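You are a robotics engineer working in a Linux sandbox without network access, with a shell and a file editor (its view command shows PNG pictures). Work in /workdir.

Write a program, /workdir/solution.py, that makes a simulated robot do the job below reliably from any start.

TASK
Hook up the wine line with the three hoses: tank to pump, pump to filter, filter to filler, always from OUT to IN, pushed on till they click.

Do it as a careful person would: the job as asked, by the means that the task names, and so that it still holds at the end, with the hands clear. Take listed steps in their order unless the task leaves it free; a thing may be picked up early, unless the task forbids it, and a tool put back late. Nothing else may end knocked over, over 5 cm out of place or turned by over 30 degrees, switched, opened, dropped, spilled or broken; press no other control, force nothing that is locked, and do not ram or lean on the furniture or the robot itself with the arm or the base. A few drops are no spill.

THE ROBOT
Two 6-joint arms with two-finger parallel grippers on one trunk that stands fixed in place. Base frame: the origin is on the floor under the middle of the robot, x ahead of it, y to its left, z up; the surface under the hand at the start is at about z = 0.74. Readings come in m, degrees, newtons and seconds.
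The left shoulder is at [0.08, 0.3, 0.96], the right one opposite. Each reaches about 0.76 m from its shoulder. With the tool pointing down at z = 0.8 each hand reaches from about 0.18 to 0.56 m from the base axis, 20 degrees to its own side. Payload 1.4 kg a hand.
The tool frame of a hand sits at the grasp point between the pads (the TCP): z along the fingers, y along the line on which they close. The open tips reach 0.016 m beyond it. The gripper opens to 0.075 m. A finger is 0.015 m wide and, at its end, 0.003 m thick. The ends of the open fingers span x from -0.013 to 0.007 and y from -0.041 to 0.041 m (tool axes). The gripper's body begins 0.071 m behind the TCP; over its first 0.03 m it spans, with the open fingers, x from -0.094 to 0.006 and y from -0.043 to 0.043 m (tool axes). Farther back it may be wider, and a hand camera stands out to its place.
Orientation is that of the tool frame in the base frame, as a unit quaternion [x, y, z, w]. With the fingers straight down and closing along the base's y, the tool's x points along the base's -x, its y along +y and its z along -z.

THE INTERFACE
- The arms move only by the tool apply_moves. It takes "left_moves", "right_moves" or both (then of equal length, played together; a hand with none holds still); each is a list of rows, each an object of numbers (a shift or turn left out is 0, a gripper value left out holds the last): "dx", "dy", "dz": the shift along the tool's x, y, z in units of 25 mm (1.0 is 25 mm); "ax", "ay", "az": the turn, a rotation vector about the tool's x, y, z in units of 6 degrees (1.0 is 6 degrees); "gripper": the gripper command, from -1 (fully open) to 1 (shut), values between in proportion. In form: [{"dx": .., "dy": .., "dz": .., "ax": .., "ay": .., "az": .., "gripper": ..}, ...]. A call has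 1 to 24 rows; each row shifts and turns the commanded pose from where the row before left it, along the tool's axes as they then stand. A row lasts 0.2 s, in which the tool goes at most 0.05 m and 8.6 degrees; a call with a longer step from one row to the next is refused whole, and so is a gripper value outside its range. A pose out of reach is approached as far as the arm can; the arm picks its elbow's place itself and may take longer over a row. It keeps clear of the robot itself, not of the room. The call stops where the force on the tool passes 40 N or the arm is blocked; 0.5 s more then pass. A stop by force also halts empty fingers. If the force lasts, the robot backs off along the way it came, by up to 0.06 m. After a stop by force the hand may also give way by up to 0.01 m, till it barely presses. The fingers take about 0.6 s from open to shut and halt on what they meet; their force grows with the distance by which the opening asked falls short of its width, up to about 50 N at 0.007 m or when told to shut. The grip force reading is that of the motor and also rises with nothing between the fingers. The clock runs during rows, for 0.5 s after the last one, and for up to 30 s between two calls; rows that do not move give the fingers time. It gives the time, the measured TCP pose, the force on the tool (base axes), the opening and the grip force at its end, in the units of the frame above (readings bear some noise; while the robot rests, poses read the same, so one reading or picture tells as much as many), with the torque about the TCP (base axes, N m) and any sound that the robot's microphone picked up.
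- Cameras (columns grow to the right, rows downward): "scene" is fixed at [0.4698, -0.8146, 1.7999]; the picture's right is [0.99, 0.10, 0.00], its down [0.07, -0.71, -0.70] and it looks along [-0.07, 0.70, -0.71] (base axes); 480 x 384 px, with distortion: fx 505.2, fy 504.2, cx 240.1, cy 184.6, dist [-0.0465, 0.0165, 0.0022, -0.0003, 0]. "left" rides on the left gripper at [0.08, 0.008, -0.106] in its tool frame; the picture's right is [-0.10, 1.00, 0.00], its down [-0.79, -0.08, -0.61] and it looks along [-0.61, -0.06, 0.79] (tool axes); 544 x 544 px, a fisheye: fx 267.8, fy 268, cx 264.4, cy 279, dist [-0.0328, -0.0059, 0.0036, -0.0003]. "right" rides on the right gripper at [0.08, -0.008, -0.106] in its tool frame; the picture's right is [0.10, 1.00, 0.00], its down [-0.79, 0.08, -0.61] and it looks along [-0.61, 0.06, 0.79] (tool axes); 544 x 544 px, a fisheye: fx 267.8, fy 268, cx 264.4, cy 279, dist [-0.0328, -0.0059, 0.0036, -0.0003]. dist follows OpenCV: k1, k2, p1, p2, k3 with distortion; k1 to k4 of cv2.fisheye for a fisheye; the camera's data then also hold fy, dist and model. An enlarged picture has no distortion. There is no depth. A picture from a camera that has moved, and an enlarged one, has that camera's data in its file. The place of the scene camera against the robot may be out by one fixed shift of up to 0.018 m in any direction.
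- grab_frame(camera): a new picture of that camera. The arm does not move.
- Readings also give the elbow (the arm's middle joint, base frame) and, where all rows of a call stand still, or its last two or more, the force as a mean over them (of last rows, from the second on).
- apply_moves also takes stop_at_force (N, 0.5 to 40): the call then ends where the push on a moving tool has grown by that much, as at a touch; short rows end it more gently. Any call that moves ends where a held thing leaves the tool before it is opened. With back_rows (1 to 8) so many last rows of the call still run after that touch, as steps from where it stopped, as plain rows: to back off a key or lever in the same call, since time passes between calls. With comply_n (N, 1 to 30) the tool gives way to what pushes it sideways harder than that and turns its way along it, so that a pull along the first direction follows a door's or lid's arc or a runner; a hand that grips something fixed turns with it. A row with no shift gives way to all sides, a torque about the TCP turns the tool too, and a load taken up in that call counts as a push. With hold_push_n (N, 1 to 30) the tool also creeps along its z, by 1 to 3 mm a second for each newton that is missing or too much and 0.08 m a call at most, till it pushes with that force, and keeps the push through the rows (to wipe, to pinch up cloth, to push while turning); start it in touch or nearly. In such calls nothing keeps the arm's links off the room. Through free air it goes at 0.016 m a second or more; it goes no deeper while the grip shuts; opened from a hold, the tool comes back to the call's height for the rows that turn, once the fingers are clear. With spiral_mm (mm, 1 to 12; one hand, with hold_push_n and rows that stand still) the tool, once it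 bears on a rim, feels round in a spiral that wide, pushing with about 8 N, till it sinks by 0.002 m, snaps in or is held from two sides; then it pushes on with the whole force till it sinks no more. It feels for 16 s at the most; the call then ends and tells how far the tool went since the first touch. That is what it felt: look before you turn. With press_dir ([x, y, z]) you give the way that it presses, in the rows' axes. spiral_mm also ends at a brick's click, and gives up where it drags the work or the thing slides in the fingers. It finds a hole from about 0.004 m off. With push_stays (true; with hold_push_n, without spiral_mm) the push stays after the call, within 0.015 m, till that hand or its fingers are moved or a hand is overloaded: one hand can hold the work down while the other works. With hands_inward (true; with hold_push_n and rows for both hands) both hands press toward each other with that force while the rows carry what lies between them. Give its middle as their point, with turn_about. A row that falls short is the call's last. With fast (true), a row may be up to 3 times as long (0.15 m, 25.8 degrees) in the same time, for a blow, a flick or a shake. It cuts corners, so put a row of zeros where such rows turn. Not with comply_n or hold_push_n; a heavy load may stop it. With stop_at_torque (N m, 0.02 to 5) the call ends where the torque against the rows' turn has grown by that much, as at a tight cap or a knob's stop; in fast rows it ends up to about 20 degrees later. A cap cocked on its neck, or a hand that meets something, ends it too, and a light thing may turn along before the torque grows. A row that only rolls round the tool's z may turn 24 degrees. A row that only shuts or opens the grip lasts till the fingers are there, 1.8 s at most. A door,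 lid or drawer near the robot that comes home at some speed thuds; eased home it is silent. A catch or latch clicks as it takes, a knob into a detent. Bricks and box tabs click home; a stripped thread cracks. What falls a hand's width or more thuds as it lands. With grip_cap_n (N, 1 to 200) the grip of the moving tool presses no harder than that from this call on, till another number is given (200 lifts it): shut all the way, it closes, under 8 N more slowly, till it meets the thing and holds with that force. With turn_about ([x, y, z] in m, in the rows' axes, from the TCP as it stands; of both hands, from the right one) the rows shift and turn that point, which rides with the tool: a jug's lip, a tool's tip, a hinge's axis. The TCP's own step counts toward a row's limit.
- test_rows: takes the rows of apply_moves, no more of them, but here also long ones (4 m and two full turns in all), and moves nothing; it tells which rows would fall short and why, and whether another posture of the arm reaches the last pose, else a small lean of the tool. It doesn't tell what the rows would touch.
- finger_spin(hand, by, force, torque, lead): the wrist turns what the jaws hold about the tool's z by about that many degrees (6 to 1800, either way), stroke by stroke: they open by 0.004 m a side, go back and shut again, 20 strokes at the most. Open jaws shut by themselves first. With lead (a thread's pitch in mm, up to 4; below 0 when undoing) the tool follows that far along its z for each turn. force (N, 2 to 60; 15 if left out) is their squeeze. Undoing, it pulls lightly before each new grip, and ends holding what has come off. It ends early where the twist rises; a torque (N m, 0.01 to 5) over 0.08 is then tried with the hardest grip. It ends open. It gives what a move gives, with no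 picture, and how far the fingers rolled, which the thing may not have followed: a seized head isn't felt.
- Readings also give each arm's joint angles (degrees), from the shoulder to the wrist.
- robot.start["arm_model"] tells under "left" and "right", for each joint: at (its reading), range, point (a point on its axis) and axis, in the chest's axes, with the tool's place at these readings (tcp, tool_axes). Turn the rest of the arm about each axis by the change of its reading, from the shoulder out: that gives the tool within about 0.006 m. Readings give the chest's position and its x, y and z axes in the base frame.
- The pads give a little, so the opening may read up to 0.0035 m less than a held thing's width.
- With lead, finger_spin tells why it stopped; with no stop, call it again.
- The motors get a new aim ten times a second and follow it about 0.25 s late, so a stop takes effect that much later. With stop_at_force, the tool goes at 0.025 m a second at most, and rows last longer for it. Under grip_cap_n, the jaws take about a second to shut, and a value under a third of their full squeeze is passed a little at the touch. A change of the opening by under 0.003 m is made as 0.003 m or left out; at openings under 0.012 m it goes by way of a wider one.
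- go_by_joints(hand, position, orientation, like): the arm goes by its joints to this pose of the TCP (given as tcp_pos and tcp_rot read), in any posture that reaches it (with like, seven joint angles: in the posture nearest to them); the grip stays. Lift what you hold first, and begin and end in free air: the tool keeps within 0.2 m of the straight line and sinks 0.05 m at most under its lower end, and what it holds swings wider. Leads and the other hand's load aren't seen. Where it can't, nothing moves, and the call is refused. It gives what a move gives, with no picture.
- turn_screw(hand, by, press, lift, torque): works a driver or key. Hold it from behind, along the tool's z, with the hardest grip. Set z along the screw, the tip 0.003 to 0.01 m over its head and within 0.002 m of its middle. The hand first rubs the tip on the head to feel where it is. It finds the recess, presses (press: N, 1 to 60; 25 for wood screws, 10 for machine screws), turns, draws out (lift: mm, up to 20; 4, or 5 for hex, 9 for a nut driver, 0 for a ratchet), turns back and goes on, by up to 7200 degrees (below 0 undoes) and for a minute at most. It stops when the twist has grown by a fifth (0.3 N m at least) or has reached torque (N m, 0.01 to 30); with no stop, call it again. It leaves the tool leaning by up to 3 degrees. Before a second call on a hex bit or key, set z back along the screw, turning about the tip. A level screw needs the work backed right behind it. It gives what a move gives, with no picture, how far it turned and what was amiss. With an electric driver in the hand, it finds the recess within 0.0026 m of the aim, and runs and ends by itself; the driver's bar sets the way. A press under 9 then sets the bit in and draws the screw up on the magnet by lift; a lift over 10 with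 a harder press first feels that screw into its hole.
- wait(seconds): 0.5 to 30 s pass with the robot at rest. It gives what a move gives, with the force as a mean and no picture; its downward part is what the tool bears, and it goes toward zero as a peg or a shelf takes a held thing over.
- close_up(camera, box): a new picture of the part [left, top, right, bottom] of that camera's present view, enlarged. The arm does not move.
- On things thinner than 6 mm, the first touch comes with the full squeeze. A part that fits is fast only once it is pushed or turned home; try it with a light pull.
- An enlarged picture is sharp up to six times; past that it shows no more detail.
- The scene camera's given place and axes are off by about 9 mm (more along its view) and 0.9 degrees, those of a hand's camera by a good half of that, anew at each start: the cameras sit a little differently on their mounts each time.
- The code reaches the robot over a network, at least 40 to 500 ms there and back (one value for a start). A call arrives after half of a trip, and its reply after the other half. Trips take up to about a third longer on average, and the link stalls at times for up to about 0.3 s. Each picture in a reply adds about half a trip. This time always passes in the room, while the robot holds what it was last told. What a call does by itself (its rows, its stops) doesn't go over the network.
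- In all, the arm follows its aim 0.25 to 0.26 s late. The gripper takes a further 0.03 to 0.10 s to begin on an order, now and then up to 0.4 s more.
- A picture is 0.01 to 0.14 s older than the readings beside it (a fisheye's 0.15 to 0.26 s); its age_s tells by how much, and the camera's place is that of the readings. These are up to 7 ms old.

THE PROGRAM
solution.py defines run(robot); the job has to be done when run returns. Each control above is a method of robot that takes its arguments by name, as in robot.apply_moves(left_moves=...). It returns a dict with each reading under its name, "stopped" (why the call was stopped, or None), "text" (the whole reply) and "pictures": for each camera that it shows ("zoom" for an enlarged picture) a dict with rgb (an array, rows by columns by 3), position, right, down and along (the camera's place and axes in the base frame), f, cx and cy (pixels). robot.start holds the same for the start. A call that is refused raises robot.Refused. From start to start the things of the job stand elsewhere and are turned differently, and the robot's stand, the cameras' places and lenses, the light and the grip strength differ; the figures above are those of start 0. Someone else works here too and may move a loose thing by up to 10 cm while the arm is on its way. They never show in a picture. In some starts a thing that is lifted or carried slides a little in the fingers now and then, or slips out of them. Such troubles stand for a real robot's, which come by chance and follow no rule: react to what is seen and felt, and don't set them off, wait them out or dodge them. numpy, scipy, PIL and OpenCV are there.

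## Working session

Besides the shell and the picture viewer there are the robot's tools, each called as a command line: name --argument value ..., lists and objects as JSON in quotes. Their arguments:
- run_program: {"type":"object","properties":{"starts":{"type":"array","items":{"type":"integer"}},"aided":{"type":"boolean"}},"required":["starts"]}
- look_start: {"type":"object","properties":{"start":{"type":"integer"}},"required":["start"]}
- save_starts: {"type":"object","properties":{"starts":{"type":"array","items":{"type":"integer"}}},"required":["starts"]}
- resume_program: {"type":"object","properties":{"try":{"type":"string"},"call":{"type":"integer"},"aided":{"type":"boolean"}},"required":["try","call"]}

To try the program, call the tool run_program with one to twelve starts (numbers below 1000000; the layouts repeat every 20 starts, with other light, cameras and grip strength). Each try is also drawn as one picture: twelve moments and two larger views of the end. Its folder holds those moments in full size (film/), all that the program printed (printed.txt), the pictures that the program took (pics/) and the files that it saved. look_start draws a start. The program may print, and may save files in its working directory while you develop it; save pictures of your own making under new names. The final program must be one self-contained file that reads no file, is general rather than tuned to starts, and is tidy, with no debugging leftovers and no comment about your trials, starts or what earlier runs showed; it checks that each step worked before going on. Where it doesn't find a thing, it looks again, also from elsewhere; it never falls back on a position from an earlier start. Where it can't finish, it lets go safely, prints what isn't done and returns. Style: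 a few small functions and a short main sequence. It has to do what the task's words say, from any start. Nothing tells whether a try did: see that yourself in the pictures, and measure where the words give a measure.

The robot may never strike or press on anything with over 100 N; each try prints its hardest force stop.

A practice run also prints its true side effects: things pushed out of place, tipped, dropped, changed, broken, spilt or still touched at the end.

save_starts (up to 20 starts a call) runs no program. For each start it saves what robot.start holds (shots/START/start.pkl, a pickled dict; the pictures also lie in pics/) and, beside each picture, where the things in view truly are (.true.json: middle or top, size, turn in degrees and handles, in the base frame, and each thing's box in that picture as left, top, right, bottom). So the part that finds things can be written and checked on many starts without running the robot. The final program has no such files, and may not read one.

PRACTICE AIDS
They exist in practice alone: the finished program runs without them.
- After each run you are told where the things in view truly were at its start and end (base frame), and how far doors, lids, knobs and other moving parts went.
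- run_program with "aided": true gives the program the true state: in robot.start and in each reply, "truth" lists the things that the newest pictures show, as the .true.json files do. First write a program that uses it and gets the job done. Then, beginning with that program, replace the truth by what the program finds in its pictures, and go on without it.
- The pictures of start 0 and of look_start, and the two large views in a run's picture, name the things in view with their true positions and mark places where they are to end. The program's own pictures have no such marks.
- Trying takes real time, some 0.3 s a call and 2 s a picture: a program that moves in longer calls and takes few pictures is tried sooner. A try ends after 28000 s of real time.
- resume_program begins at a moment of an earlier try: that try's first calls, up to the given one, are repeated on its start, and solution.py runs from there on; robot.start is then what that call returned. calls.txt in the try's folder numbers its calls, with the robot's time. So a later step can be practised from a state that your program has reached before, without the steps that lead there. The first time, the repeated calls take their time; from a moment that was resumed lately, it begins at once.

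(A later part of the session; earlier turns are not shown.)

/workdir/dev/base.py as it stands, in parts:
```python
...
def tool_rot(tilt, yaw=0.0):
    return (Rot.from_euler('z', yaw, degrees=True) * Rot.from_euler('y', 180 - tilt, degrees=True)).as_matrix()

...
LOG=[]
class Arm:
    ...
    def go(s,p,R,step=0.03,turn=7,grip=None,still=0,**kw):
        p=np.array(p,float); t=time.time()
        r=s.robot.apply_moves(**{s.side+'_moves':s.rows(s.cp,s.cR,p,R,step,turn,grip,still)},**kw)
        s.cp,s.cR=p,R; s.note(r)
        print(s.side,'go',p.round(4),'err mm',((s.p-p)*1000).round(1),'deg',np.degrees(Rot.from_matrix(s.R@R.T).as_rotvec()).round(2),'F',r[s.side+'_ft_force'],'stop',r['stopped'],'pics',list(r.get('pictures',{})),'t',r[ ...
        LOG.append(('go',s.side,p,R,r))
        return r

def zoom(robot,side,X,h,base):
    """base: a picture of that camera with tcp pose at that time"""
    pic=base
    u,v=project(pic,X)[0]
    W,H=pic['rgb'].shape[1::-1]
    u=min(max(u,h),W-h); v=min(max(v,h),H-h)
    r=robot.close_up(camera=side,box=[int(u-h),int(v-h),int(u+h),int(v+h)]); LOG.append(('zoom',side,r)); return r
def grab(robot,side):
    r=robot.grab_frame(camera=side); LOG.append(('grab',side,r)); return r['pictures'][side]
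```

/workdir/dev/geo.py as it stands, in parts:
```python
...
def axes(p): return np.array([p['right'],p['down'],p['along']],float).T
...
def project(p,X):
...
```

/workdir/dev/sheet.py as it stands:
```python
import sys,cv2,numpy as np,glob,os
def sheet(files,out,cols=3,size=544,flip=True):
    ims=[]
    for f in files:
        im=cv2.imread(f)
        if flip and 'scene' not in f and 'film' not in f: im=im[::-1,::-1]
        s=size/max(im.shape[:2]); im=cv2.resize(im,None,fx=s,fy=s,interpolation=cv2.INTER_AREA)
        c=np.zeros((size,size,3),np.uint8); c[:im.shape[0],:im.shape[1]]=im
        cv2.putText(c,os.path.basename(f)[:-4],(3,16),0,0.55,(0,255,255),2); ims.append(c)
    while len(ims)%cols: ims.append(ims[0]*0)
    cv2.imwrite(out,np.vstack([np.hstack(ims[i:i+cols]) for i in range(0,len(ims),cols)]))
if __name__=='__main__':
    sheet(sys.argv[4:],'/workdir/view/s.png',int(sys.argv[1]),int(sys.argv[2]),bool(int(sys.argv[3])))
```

View /workdir/view/s.png

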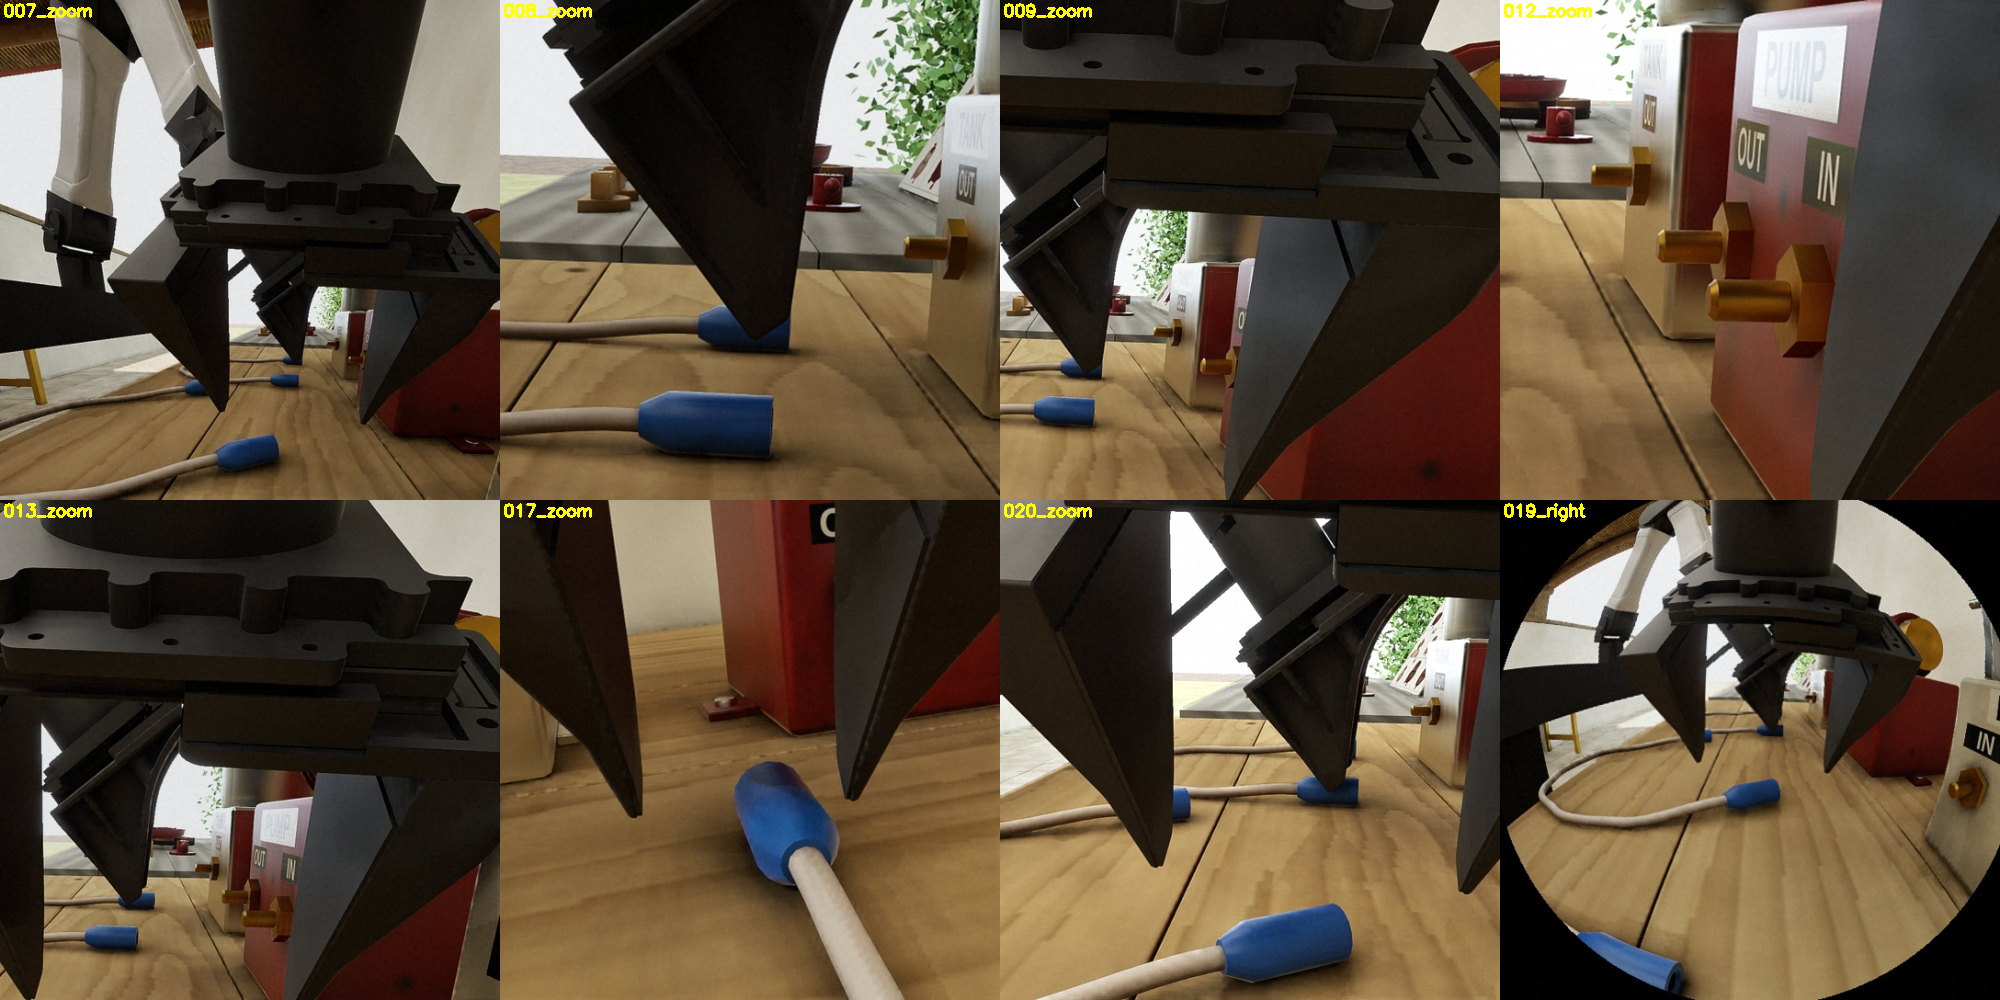

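```bash
cd /workdir; cat dev/base.py > solution.py; cat >> solution.py <<'EOF'

def run(robot):
    L=Arm(robot,'left'); Rr=Arm(robot,'right')
    for A,ys in ((L,(0.29,0.06)),(Rr,(-0.16,-0.37))):
        A.go([0.38,ys[0],0.86],tool_rot(40,0))
        for y in ys:
            for dx,dy,z,tilt,yaw in ((0.11,0,0.83,40,0),(0.05,0,0.80,42,0),(0.09,0.04,0.86,30,-20),(0.09,-0.04,0.81,40,25),(0.16,0,0.81,42,0)):
                A.go([0.51-dx,y+dy,z],tool_rot(tilt,yaw),still=1)
                p=grab(robot,A.side)
                d=np.linalg.norm(p['position']-[0.51,y,0.79])
                zoom(robot,A.side,[0.51,y,0.79],int(268*0.075/d),p)
        A.go([0.38,0.3 if A is L else -0.3,0.88],tool_rot(20,0))
    for b in ([150,230,250,310],[230,230,330,310],[90,200,190,280]):
        r=robot.close_up(camera='scene',box=b); LOG.append(('zoom','scene',r))
    pickle.dump(LOG,open('log.pkl','wb'))
EOF
```

```text
(no output)
```

run_program --starts '[1]' --aided true

```text
start 1: the program ran to its end; ended at 58 s after 67 calls; force stops 0; side effects: none; picture: runs/004_start1/film.png
truly, at the start (base frame, m): wine hose middle [0.315, 0.252, 0.745]; hose coupling middle [0.433, 0.326, 0.749], turned -95.0 degrees; hose coupling middle [0.418, 0.157, 0.749], turned -95.0 degrees; wine hose middle [0.257, -0.017, 0.744]; hose coupling middle [0.319, 0.109, 0.749], turned -64.0 degrees; hose coupling middle [0.395, -0.043, 0.749], turned -64.0 degrees; wine hose middle [0.236, -0.248, 0.744]; hose coupling middle [0.355, -0.176, 0.749], turned -96.0 degrees; hose coupling middle [0.338, -0.344, 0.749], turned -96.0 degrees
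truly, at the end (base frame, m): wine hose middle [0.315, 0.252, 0.745]; hose coupling middle [0.433, 0.326, 0.749], turned -95.0 degrees; hose coupling middle [0.418, 0.157, 0.749], turned -95.0 degrees; wine hose middle [0.257, -0.017, 0.744]; hose coupling middle [0.319, 0.109, 0.749], turned -64.0 degrees; hose coupling middle [0.395, -0.043, 0.749], turned -64.0 degrees; wine hose middle [0.236, -0.248, 0.744]; hose coupling middle [0.355, -0.176, 0.749], turned -96.0 degrees; hose coupling middle [0.338, -0.344, 0.749], turned -96.0 degrees
.4 ] F [2.4, 0.0, -2.0] stop None pics [] t 7.7 0.8
left go [0.42 0.25 0.81] err mm [-0.9 -0.7 -0.1] deg [ 0.07  0.29 -0.38] F [-0.1, 0.3, 1.6] stop None pics [] t 10.7 1.1
left go [0.35 0.29 0.81] err mm [-1.4 -0.6 -0.9] deg [0.24 0.42 0.34] F [3.5, 0.0, -1.8] stop None pics [] t 13.0 0.8
left go [0.4  0.06 0.83] err mm [-1.  -0.3  0.6] deg [-0.18 -0.24 -0.19] F [-1.3, 2.2, 1.5] stop None pics [] t 16.1 1.2
left go [0.46 0.06 0.8 ] err mm [-1.5  1.5  0.8] deg [0.02 0.16 0.26] F [-4.2, 2.2, 1.2] stop None pics [] t 18.3 0.7
left go [0.42 0.1  0.86] err mm [-0.2  0.3 -1. ] deg [0.01 0.12 0.44] F [1.6, -0.9, -2.6] stop None pics [] t 20.6 0.8
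left go [0.42 0.02 0.81] err mm [ 0.1 -1.   0.9] deg [-0.27  0.33 -0.48] F [-3.1, 4.6, 1.4] stop None pics [] t 23.5 1.1
left go [0.35 0.06 0.81] err mm [ 0.4  1.5 -0.2] deg [0.28 0.16 0.23] F [2.0, -2.7, -1.9] stop None pics [] t 25.8 0.9
left go [0.38 0.3  0.88] err mm [0.7 0.5 1.5] deg [ 0.23 -0.28  0.04] F [-4.9, 0.1, -0.9] stop None pics [] t 28.9 1.2
right go [ 0.38 -0.16  0.86] err mm [-1.6 -0.5 -0.4] deg [-0.01  0.48  0.36] F [5.2, 2.4, -1.3] stop None pics [] t 30.8 1.1
right go [ 0.4  -0.16  0.83] err mm [-1.2 -1.5  0.6] deg [-0.03  0.12 -0.25] F [-4.1, -1.0, 0.9] stop None pics [] t 32.1 0.6
right go [ 0.46 -0.16  0.8 ] err mm [-1.7 -1.7  0.1] deg [-0.28  0.42 -0.23] F [-3.5, -1.6, 1.3] stop None pics [] t 34.2 0.7
right go [ 0.42 -0.12  0.86] err mm [0.2 0.7 1. ] deg [0.09 0.11 0.58] F [3.0, 0.2, 0.5] stop None pics [] t 36.6 0.8
right go [ 0.42 -0.2   0.81] err mm [-0.  -1.1  0.4] deg [-0.04  0.11 -0.3 ] F [-0.2, -0.7, 1.8] stop None pics [] t 39.5 1.1
right go [ 0.35 -0.16  0.81] err mm [1.1 0.8 0.4] deg [ 0.09 -0.09  0.4 ] F [1.1, -0.3, 0.6] stop None pics [] t 41.9 0.9
right go [ 0.4  -0.37  0.83] err mm [ 0.2 -0.4  1.1] deg [ 0.01 -0.13 -0.36] F [-2.5, 2.0, 1.8] stop None pics [] t 45.0 1.3
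right go [ 0.46 -0.37  0.8 ] err mm [-1.6  0.9 -0.9] deg [0.13 0.31 0.3 ] F [-4.3, 1.5, 1.9] stop None pics [] t 47.1 0.7
right go [ 0.42 -0.33  0.86] err mm [-0.2  0.1 -1.5] deg [-0.02 -0.24  0.33] F [0.9, -0.2, -2.3] stop None pics [] t 49.5 0.9
right go [ 0.42 -0.41  0.81] err mm [ 0.1 -0.7  0.6] deg [-0.17 -0.13 -0.49] F [-3.0, 2.4, -0.2] stop None pics [] t 52.4 1.2
right go [ 0.35 -0.37  0.81] err mm [-1.7  0.6 -1. ] deg [0.35 0.63 0.38] F [3.3, -2.2, -1.6] stop None pics [] t 54.8 0.8
right go [ 0.38 -0.3   0.88] err mm [-0.2  1.2  0.8] deg [ 0.34 -0.04  0.06] F [-4.8, -0.5, -0.6] stop None pics [] t 56.9 0.8
```

```bash
cd /workdir; python3 dev/sheet.py 6 320 1 $(ls runs/004_start1/pics/*zoom.png | grep -v 000_)
```

```text
(no output)
```

View /workdir/view/s.png

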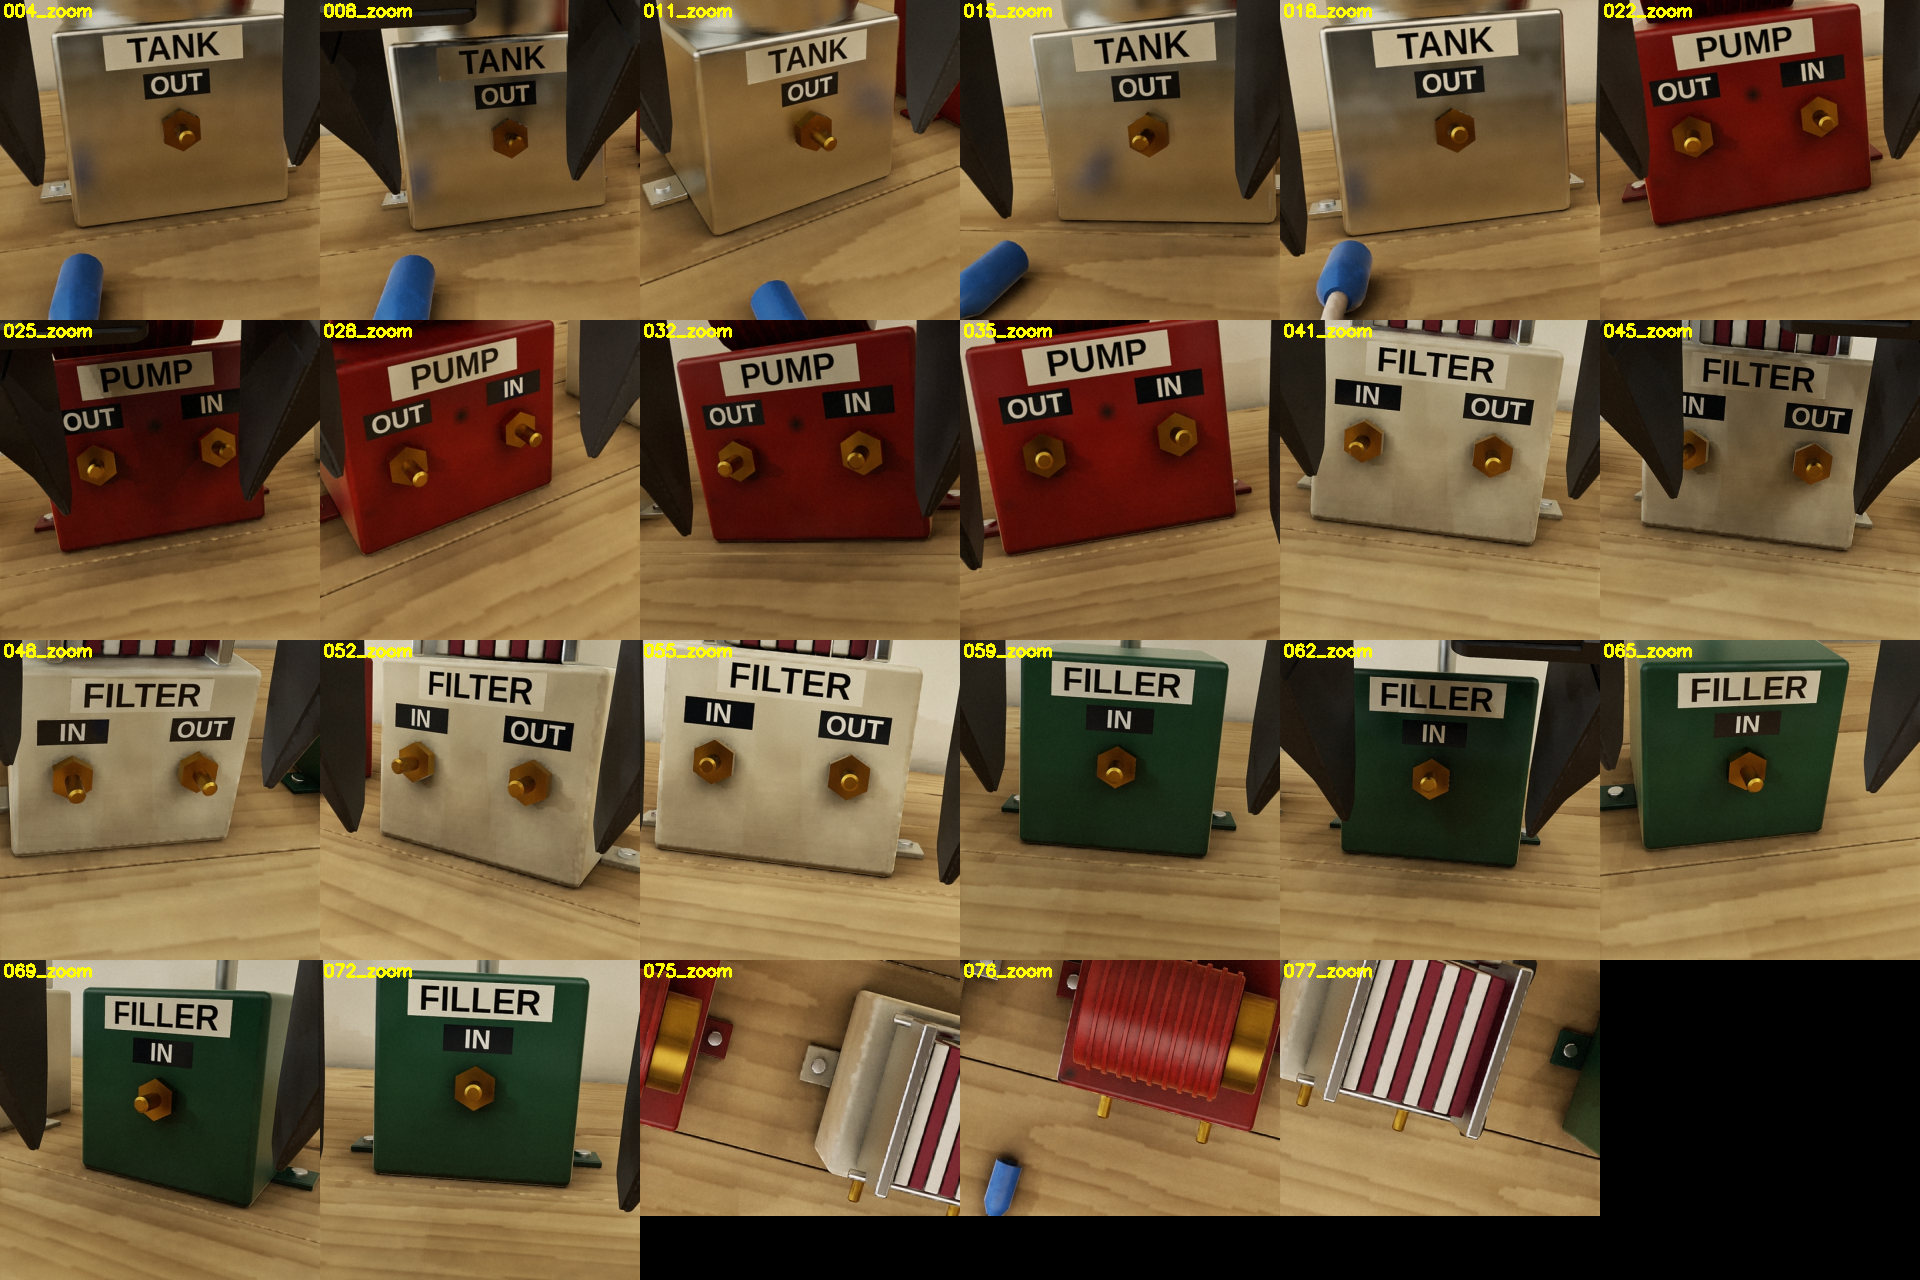

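```bash
cd /workdir/dev; cat > rect.py <<'EOF'
from geo import *
def face(p,o,res=0.00025,w=0.07,up=0.06,dn=0.06,R=np.eye(3),depth=0):
    U,V=np.meshgrid(np.arange(w,-w,-res),np.arange(up,-dn,-res))
    X=np.c_[np.full(U.size,depth),U.ravel(),V.ravel()]@R.T+o
    uv=project(p,X).astype(np.float32).reshape(*U.shape,2)
    return cv2.remap(p['rgb'],uv[...,0],uv[...,1],cv2.INTER_CUBIC)
if __name__=='__main__':
    LOG=pickle.load(open('../runs/004_start1/log.pkl','rb'))
    Z=[l[2]['pictures']['zoom'] for l in LOG if l[0]=='zoom']
    ims=[]
    for k,y in enumerate((0.29,0.06,-0.16,-0.37)):
        for j in (0,4):
            im=face(Z[5*k+j],np.array([0.51,y,0.79]),res=0.0003,w=0.072,up=0.07,dn=0.065)
            ims.append(im)
    M=np.vstack([np.hstack(ims[0::2]),np.hstack(ims[1::2])]); print(im.shape)
    cv2.imwrite('../view/s.png',M[:,:,::-1])
EOF
python3 rect.py
```

```text
(451, 480, 3)
```

View /workdir/view/s.png

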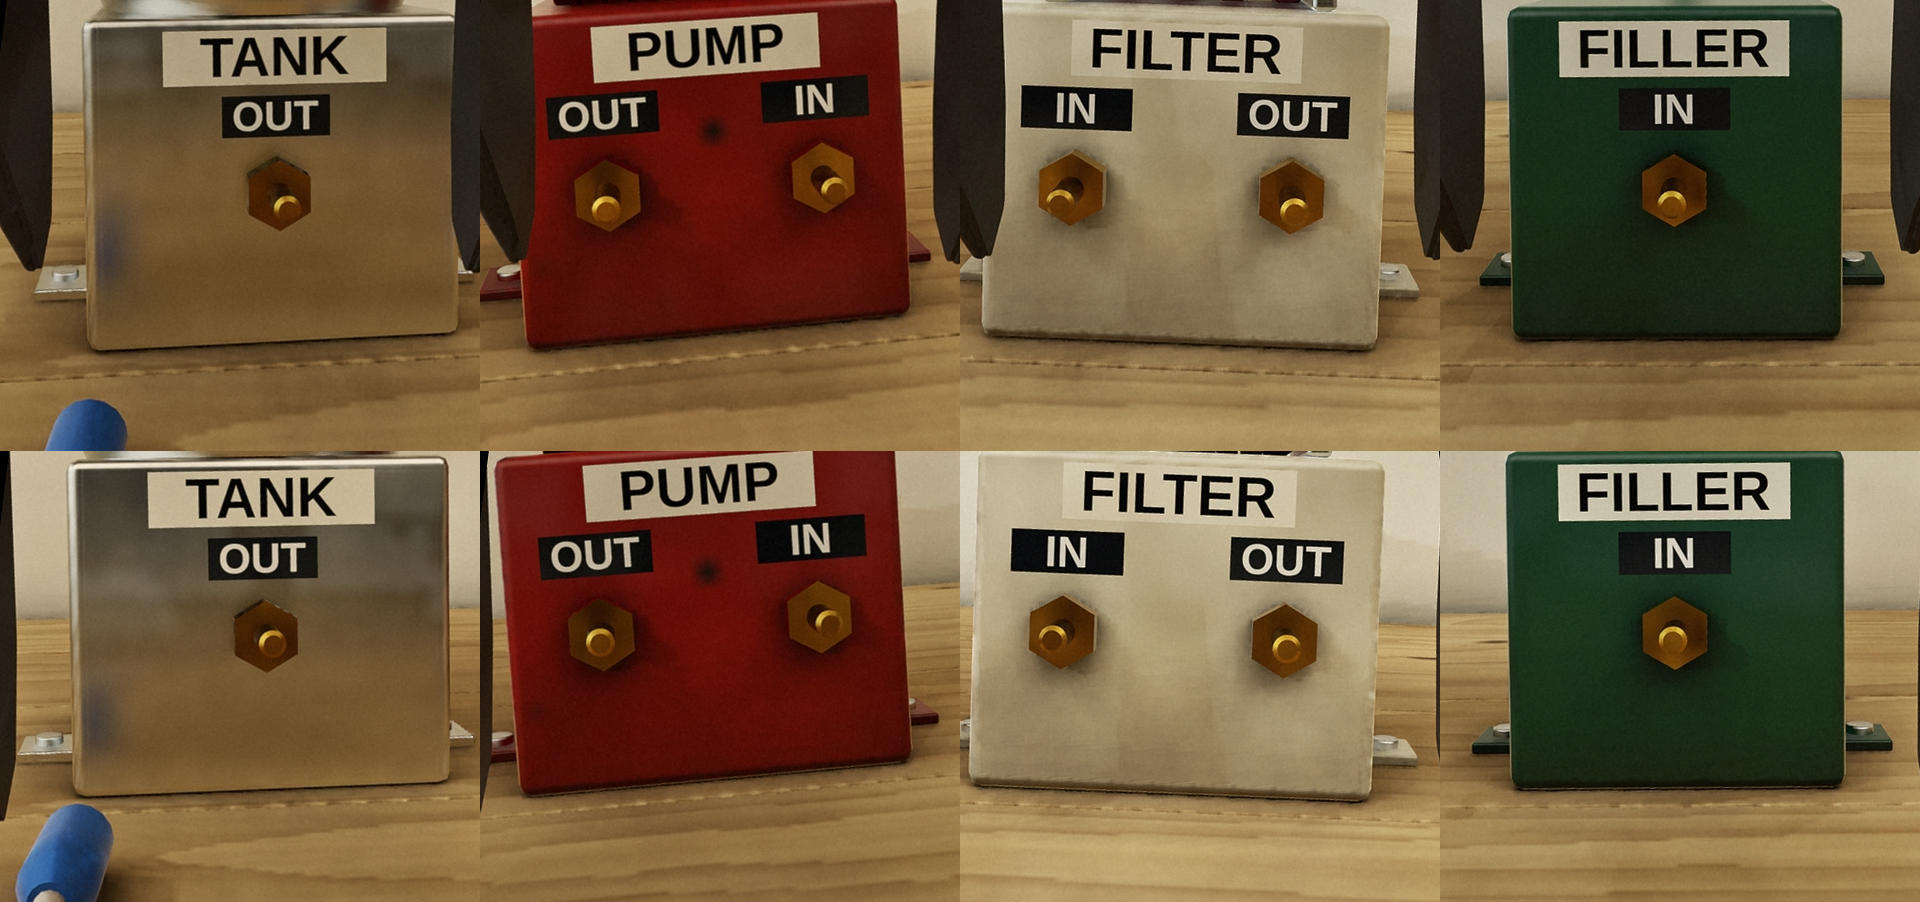

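```bash
cd /workdir/dev; cat > cfit.py <<'EOF'
from geo import *
from scipy.optimize import least_squares
from scipy import ndimage as ndi
PROFILE=np.array([[0,0.009],[0.029,0.009],[0.038,0.005]])
def blueness(rgb):
    f=cv2.GaussianBlur(rgb.astype(np.float32),(0,0),1.0)
    return (f[...,2]-f[...,0])/(f[...,2]+f[...,0]+20)
def rings(mouth,axis,prof=PROFILE,n=48):
    a=np.cross(axis,[0,0,1.]); a/=np.linalg.norm(a); b=np.cross(axis,a)
    t=np.linspace(0,2*np.pi,n,endpoint=False); c=np.outer(np.cos(t),a)+np.outer(np.sin(t),b)
    return np.concatenate([mouth-s*axis+r*c for s,r in prof])
N=np.c_[np.cos(np.linspace(0,2*np.pi,360,endpoint=False)),np.sin(np.linspace(0,2*np.pi,360,endpoint=False))]
def hull_dist(q,pts):
    h=cv2.convexHull(q.astype(np.float32),returnPoints=False)[:,0]; q=q[h]
    e=np.roll(q,-1,0)-q; n=np.c_[e[:,1],-e[:,0]]/np.linalg.norm(e,axis=1)[:,None]
    return (pts@n.T-(n*q).sum(1)).max(1)
def dirv(yaw,pitch): return np.array([np.cos(yaw)*np.cos(pitch),np.sin(yaw)*np.cos(pitch),np.sin(pitch)])
def outline(p,seed):
    b=blueness(p['rgb']); m=cv2.morphologyEx((b>0.05).astype(np.uint8),cv2.MORPH_OPEN,np.ones((5,5)))
    cs,_=cv2.findContours(m,cv2.RETR_EXTERNAL,cv2.CHAIN_APPROX_NONE)
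    cs=[c for c in cs if cv2.contourArea(c)>200]
    c=max(cs,key=lambda c:cv2.pointPolygonTest(c,tuple(map(float,seed)),True))[:,0].astype(float)
    s=ndi.gaussian_filter1d(c,3,axis=0,mode='wrap'); t=np.roll(s,-1,0)-np.roll(s,1,0)
    n=np.c_[-t[:,1],t[:,0]]/np.linalg.norm(t,axis=1)[:,None]
    off=np.arange(-5,9,0.5); P=s[:,None]+n[:,None]*off[None,:,None]
    f=cv2.GaussianBlur(p['rgb'].astype(np.float32),(0,0),1.0)
    v=cv2.remap(f,P[...,0].astype(np.float32),P[...,1].astype(np.float32),cv2.INTER_LINEAR)
    g=np.linalg.norm(np.gradient(v,axis=1),axis=2); k=g.argmax(1)
    return (s+n*off[k][:,None])[::3]
if __name__=='__main__':
    LOG=pickle.load(open('../runs/003_start1/log.pkl','rb'))
    Z=[l[2]['pictures']['zoom'] for l in LOG if l[0]=='zoom']
    ims=[]
    for p in (Z[1],Z[5],Z[6]):
        ax=dirv(np.radians(-5),0); mouth=np.array([0.418,0.157,0.749])+0.019*ax
        pts=outline(p,project(p,mouth-0.019*ax)[0]+([0,-50] if p is Z[1] else 0))
        def res(x):
            prof=PROFILE.copy(); prof[1,0]=x[5]/1000; prof[2,1]=x[6]/1000
            return hull_dist(project(p,rings(mouth+x[:3]/1000,dirv(np.radians(x[3]),np.radians(x[4])),prof)),pts)
        r=least_squares(res,[0,0,0,-5,0,29,5],diff_step=None,x_scale=1.,loss='linear')
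        r=least_squares(res,r.x,loss='cauchy',f_scale=1.)
        print(r.x.round(2),np.median(abs(r.fun)))
        x=r.x; im=cv2.resize(p['rgb'],None,fx=3,fy=3,interpolation=cv2.INTER_CUBIC)
        for q in pts: cv2.circle(im,tuple((q*3+1).astype(int)),1,(0,255,0),-1)
        prof=PROFILE.copy(); prof[1,0]=x[5]/1000; prof[2,1]=x[6]/1000
        for q in project(p,rings(mouth+x[:3]/1000,dirv(np.radians(x[3]),np.radians(x[4])),prof)): cv2.circle(im,tuple((q*3+1).astype(int)),2,(255,0,0),-1)
        c=(pts.mean(0)*3).astype(int); c=np.clip(c,280,544*3-280); ims.append(im[c[1]-280:c[1]+280,c[0]-280:c[0]+280][::-1,::-1])
    cv2.imwrite('../view/s.png',np.hstack(ims)[:,:,::-1])
EOF
python3 cfit.py
```

```text
[  1.92 -10.8   17.82 -10.     2.37  28.38  -1.36] 0.46668961691759137
[ 14.06  -8.97  12.74 -59.58  84.61  13.98   0.  ] 5.51618561992197
[ 1.1650e+01  6.7560e+01  2.3000e-01 -6.9200e+00  1.6000e+00  7.1852e+02
 -2.7500e+00] 1.6970695491419576
```

View /workdir/view/s.png

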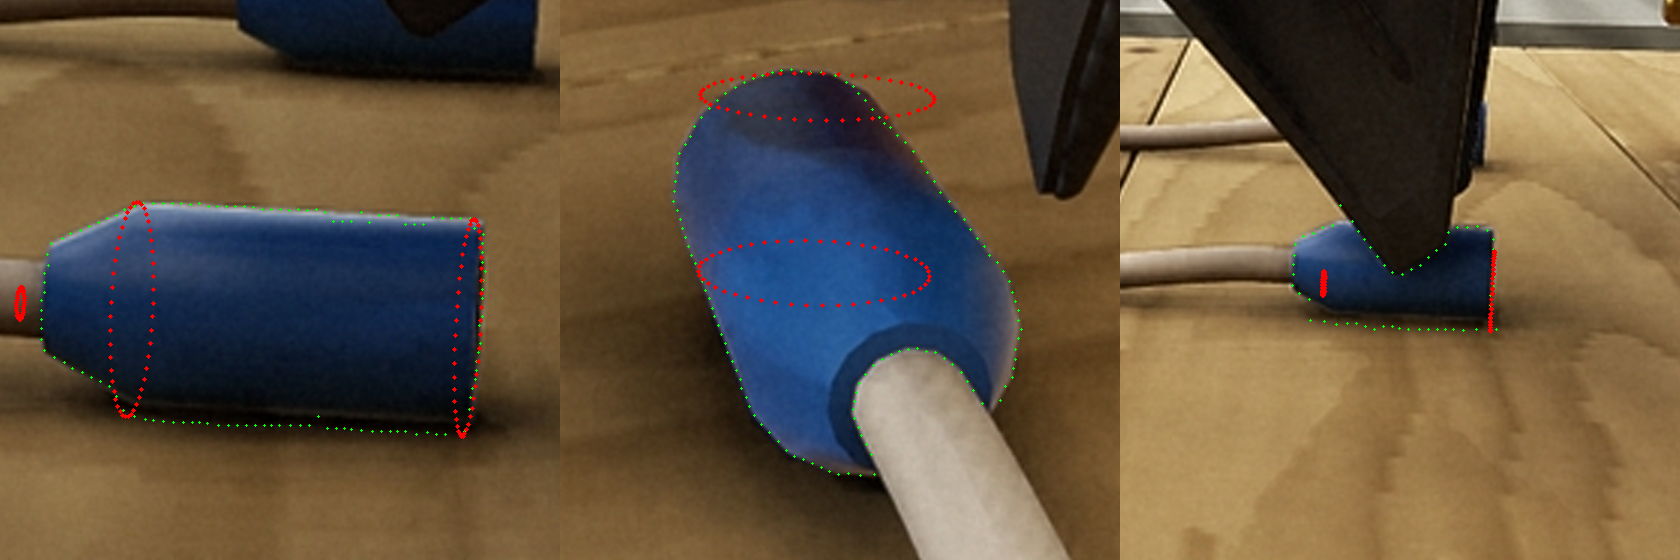

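```bash
cd /workdir/dev; cat > cfit.py <<'EOF'
from geo import *
from scipy.optimize import least_squares
from scipy import ndimage as ndi
#--8<
PROFILE=np.array([[0,0.0089],[0.030,0.0089],[0.038,0.005]])
def blueness(rgb):
    f=cv2.GaussianBlur(rgb.astype(np.float32),(0,0),1.0)
    return (f[...,2]-f[...,0])/(f[...,2]+f[...,0]+20)
def rings(mouth,axis,prof=PROFILE,n=48):
    a=np.cross(axis,[0,0,1.]); a/=np.linalg.norm(a); b=np.cross(axis,a)
    t=np.linspace(0,2*np.pi,n,endpoint=False); c=np.outer(np.cos(t),a)+np.outer(np.sin(t),b)
    return np.concatenate([mouth-s*axis+r*c for s,r in prof])
def hull_dist(q,pts):
    h=cv2.convexHull(q.astype(np.float32),returnPoints=False)[:,0]; q=q[h]
    e=np.roll(q,-1,0)-q; n=np.c_[e[:,1],-e[:,0]]/(np.linalg.norm(e,axis=1)[:,None]+1e-9)
    return (pts@n.T-(n*q).sum(1)).max(1)
def dirv(yaw,pitch):
    yaw,pitch=np.radians([yaw,pitch]); return np.array([np.cos(yaw)*np.cos(pitch),np.sin(yaw)*np.cos(pitch),np.sin(pitch)])
def outline(p,seed):
    b=blueness(p['rgb']); m=cv2.morphologyEx((b>0.12).astype(np.uint8),cv2.MORPH_OPEN,np.ones((5,5)))
    cs,_=cv2.findContours(m,cv2.RETR_EXTERNAL,cv2.CHAIN_APPROX_NONE)
    cs=[c for c in cs if cv2.contourArea(c)>200]
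    c=max(cs,key=lambda c:cv2.pointPolygonTest(c,tuple(map(float,seed)),True))[:,0].astype(float)
    return c[hull_dist(c,c)>-2]
def edges(p,mouth,ax,reach):
    q=project(p,rings(mouth,ax)); q=q[cv2.convexHull(q.astype(np.float32),returnPoints=False)[:,0]]
    q=np.vstack([q,q[:1]]); L=np.r_[0,np.cumsum(np.linalg.norm(np.diff(q,axis=0),axis=1))]
    t=np.linspace(0,L[-1],160,endpoint=False); s=np.c_[np.interp(t,L,q[:,0]),np.interp(t,L,q[:,1])]
    e=np.roll(s,-1,0)-np.roll(s,1,0); n=np.c_[e[:,1],-e[:,0]]/np.linalg.norm(e,axis=1)[:,None]
    off=np.arange(-reach,reach+.1,0.25); P=s[:,None]+n[:,None]*off[None,:,None]
    f=cv2.GaussianBlur(p['rgb'].astype(np.float32),(0,0),1.2)
    v=cv2.remap(f,P[...,0].astype(np.float32),P[...,1].astype(np.float32),cv2.INTER_CUBIC)
    g=-np.gradient(v[...,2]-v[...,0],axis=1)*4; k=g.argmax(1); ok=(g.max(1)>2)&(k>0)&(k<len(off)-1)
    return (s+n*off[k][:,None])[ok]
def fit_coupling(p,mid,yaw,pitch=0.):
    pts=outline(p,project(p,mid)[0])
    d=np.linalg.norm(mid-p['position']); c=pts.mean(0); 
    r=axes(p)@np.r_[(c-[p['cx'],p['cy']])/p['f'],1]; mid=p['position']+d*r/np.linalg.norm(r)
    def pose(x): ax=dirv(x[3],x[4]); return mid+x[:3]/1000+0.019*ax,ax
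    def res(x): return np.r_[hull_dist(project(p,rings(*pose(x))),pts),(x[4]-pitch)/5]
    x=np.array([0,0,0,yaw,pitch],float)
    x=least_squares(res,x,loss='soft_l1',f_scale=2.).x
    for reach in (10,5):
        pts=edges(p,*pose(x),reach)
        r=least_squares(res,x,loss='cauchy',f_scale=1.); x=r.x
    return (*pose(x),pts,np.median(abs(r.fun)))
#--8<
def draw(p,mouth,ax,pts,half=280):
    im=cv2.resize(p['rgb'],None,fx=3,fy=3,interpolation=cv2.INTER_CUBIC)
    for q in pts: cv2.circle(im,tuple((q*3+1).astype(int)),2,(0,255,0),-1)
    for q in project(p,rings(mouth,ax)): cv2.circle(im,tuple((q*3+1).astype(int)),2,(255,0,0),-1)
    c=(pts.mean(0)*3).astype(int); c=np.clip(c,half,544*3-half); return im[c[1]-half:c[1]+half,c[0]-half:c[0]+half][::-1,::-1]
if __name__=='__main__':
    LOG=pickle.load(open('../runs/003_start1/log.pkl','rb'))
    Z=[l[2]['pictures']['zoom'] for l in LOG if l[0]=='zoom']
    ims=[]
    for p in (Z[5],):
        m,ax,pts,e=fit_coupling(p,np.array([0.418,0.157,0.749]),-5)
        print(m-0.019*ax,np.degrees([np.arctan2(ax[1],ax[0]),np.arcsin(ax[2])]),e); ims.append(draw(p,m,ax,pts))
    r=[l[2] for l in LOG if l[0]=='zoom'][5]; P=np.array(r['left_tcp_pos']); R=Rot.from_quat(r['left_tcp_rot']).as_matrix(); w=r['left_grip_width']
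    im=Z[5]['rgb'].copy()
    for sg in (-1,1):
        for x in (0.007,-0.013):
            q=project(Z[5],P+R@[x,sg*w/2,0.016])[0]; cv2.circle(im,tuple(q.astype(int)),3,(255,255,0) if x>0 else (255,0,255),-1)
    ims.append(cv2.resize(im[::-1,::-1],(560,560))); print(w)
    cv2.imwrite('../view/s.png',np.hstack(ims)[:,:,::-1])
EOF
python3 cfit.py
```

```text
[0.42821389 0.14966351 0.75537069] [-0.66049954  2.15564687] 0.37130216457201115Traceback (most recent call last):
  File "/workdir/dev/cfit.py", line 60, in <module>
    r=[l[2] for l in LOG if l[0]=='zoom'][5]; P=np.array(r['left_tcp_pos']); R=Rot.from_quat(r['left_tcp_rot']).as_matrix(); w=r['left_grip_width']
                                                         ~^^^^^^^^^^^^^^^^
KeyError: 'left_tcp_pos'
```

View /workdir/view/s.png

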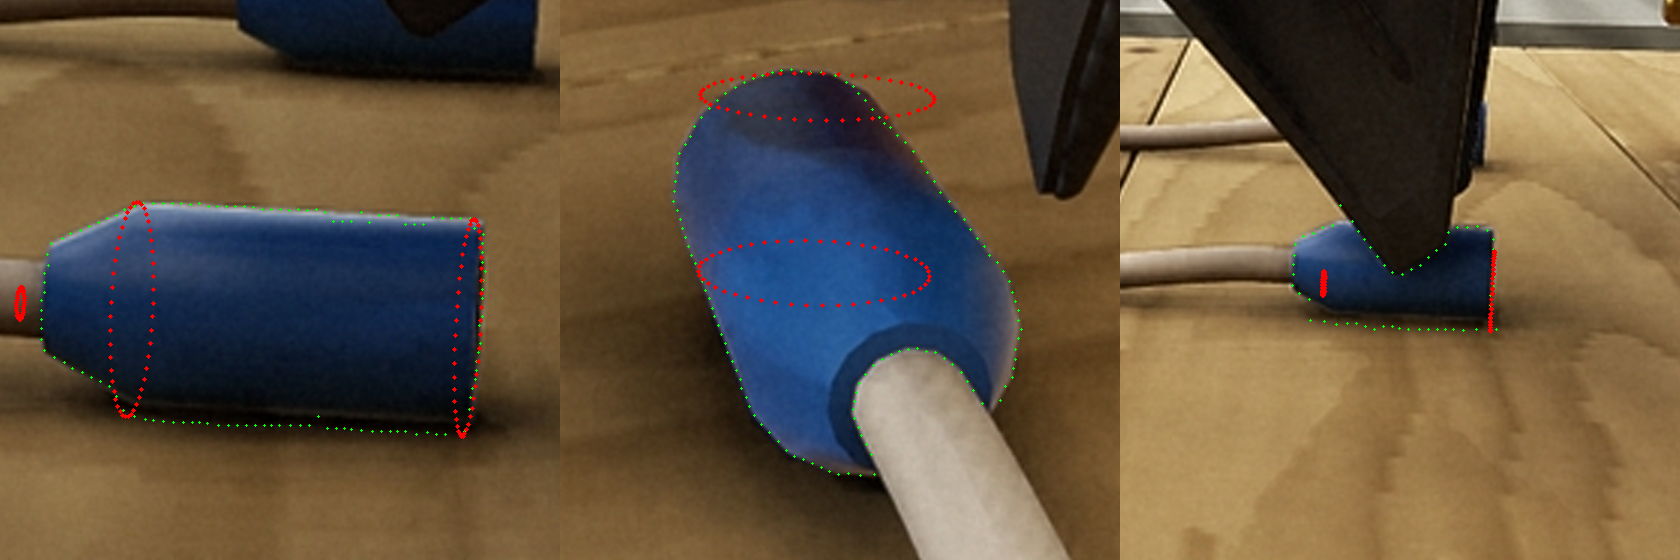

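```bash
cd /workdir/dev; sed -i "s/r=\[l\[2\] for l in LOG if l\[0\]=='zoom'\]\[5\]/r=[l[4] for l in LOG if l[0]=='go' and l[1]=='left'][-1]/" cfit.py; python3 cfit.py
```

```text
[0.42821389 0.14966351 0.75537069] [-0.66049954  2.15564687] 0.37130216457201115
0.0449
```

View /workdir/view/s.png

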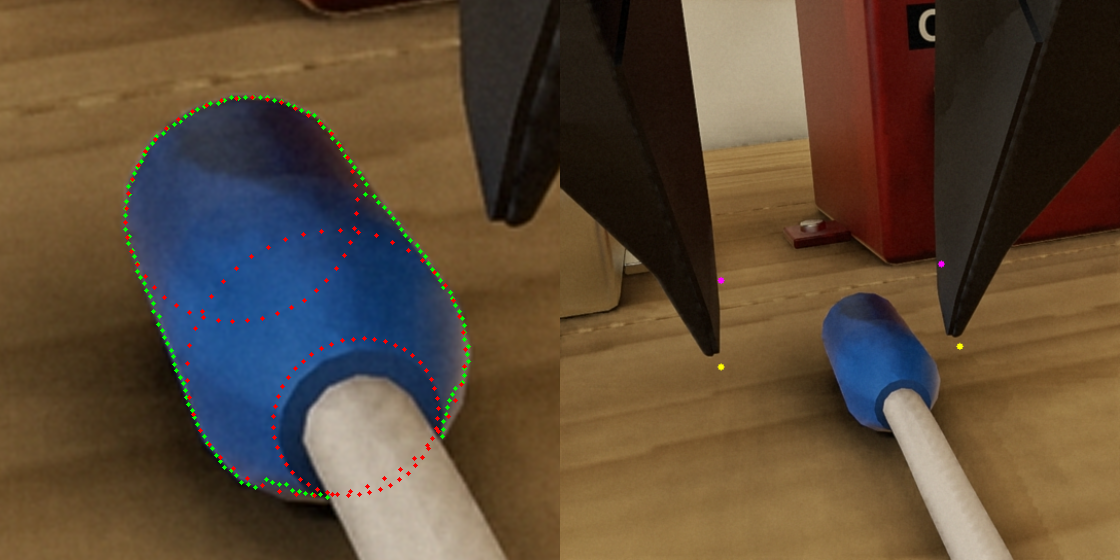

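```bash
cd /workdir; cat > dev/exp1.py <<'EOF'
from scipy.optimize import least_squares
from scipy import ndimage as ndi
def ray(p,q):
    r=axes(p)@np.r_[(np.asarray(q)-[p['cx'],p['cy']])/p['f'],1]; return r/np.linalg.norm(r)
def fingertips(A,p):
    w=A.last[A.side+'_grip_width']+0.003
    f=cv2.GaussianBlur(p['rgb'].astype(np.float32),(0,0),1.0)
    rs=[]
    for sg in (-1,1):
        q=project(p,A.p+A.R@[0.006,sg*w/2,0.014])[0]
        up=project(p,A.p+A.R@[0.006+0.001,sg*w/2,0.014+0.001])[0]-q; up/=np.linalg.norm(up)
        Y,X=np.mgrid[:544,:544]; win=np.hypot(X-q[0],Y-q[1])<0.1*p['f']
        lum=f[...,0]; t=cv2.threshold(lum[win].astype(np.uint8),0,255,cv2.THRESH_OTSU)[0]
        m=cv2.morphologyEx(((lum<t)&win).astype(np.uint8),cv2.MORPH_OPEN,np.ones((5,5)))
        lab,n=ndi.label(m); k=np.argmax(np.bincount(lab.ravel())[1:])+1
        P=np.c_[X[lab==k],Y[lab==k]]; h=P@up; band=P[h>h.max()-0.006*p['f']]
        c=band.mean(0); c=c+up*(h.max()-c@up); rs.append(ray(p,c)); print('tip',q,c,t)
    r=np.array(rs)@A.R; cam=A.R.T@(p['position']-A.p)
    s=np.linalg.lstsq(np.c_[-r[0],r[1]],[0,w,0],rcond=None)[0]
    return cam+(s[0]*r[0]+s[1]*r[1])/2
def frame(ax,tilt):
    yaw=np.degrees(np.arctan2(ax[1],ax[0])); pitch=np.degrees(np.arcsin(ax[2]))
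    return tool_rot(tilt+pitch,yaw)
def run(robot):
    L=Arm(robot,'left'); Rr=Arm(robot,'right')
    mid=np.array([0.433,0.326,0.749]); yaw=-5
    L.go(mid+[-0.02,0,0.10],tool_rot(42,yaw),grip=0.)
    L.go(mid+[-0.005,0,0.045],tool_rot(42,yaw),still=1)
    p=grab(robot,'left')
    z=zoom(robot,'left',L.p+L.R@[0,0,0.014],70,p)['pictures']['zoom']
    tip=fingertips(L,z); print('tip',tip)
    for h in (0.02,-0.0075):
        p=grab(robot,'left')
        z=zoom(robot,'left',mid,50,p)['pictures']['zoom']
        m,ax,pts,e=fit_coupling(z,mid,yaw); mid=m-0.019*ax; print('fit',mid,ax,e)
        R=frame(ax,42)
        L.go(m-0.021*ax+[0,0,h]-R@tip+(L.cp-L.p)*0,R,step=0.01,still=1)
    zoom(robot,'left',mid,50,grab(robot,'left'))
    r=L.go(L.cp,L.cR,grip=1.,still=4); print(r['text'])
    zoom(robot,'left',mid,50,grab(robot,'left'))
    r=L.go(L.cp+[-0.02,0,0.045],L.cR,still=1)
    p=grab(robot,'left'); mid=L.p+L.R@tip+[0,0,0.007]
    z=zoom(robot,'left',mid,50,p)['pictures']['zoom']
    m,ax,pts,e=fit_coupling(z,mid,yaw); print('in hand',L.R.T@(m-L.p),L.R.T@ax,e,L.last['left_grip_width'])
    Rr.go([0.42,-0.10,0.90],tool_rot(30,85))
    Rr.go([0.40,0.02,0.86],tool_rot(30,80))
    for pos in ([0.43,0.283,0.80],[0.45,0.283,0.79],[0.45,0.283,0.775],[0.45,0.283,0.805]):
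        L.go(pos,tool_rot(42,0),still=1)
        p=grab(robot,'left'); zoom(robot,'left',[0.51,0.283,0.79],100,p)
    p=grab(robot,'right'); zoom(robot,'right',[0.42,0.283,0.83],110,p)
    robot.close_up(camera='scene',box=[280,120,480,340])
    pickle.dump(LOG,open('log.pkl','wb'))
EOF
(cat dev/base.py; sed -n '/#--8</,/#--8</p' dev/cfit.py; cat dev/exp1.py) > solution.py
```

```text
(no output)
```

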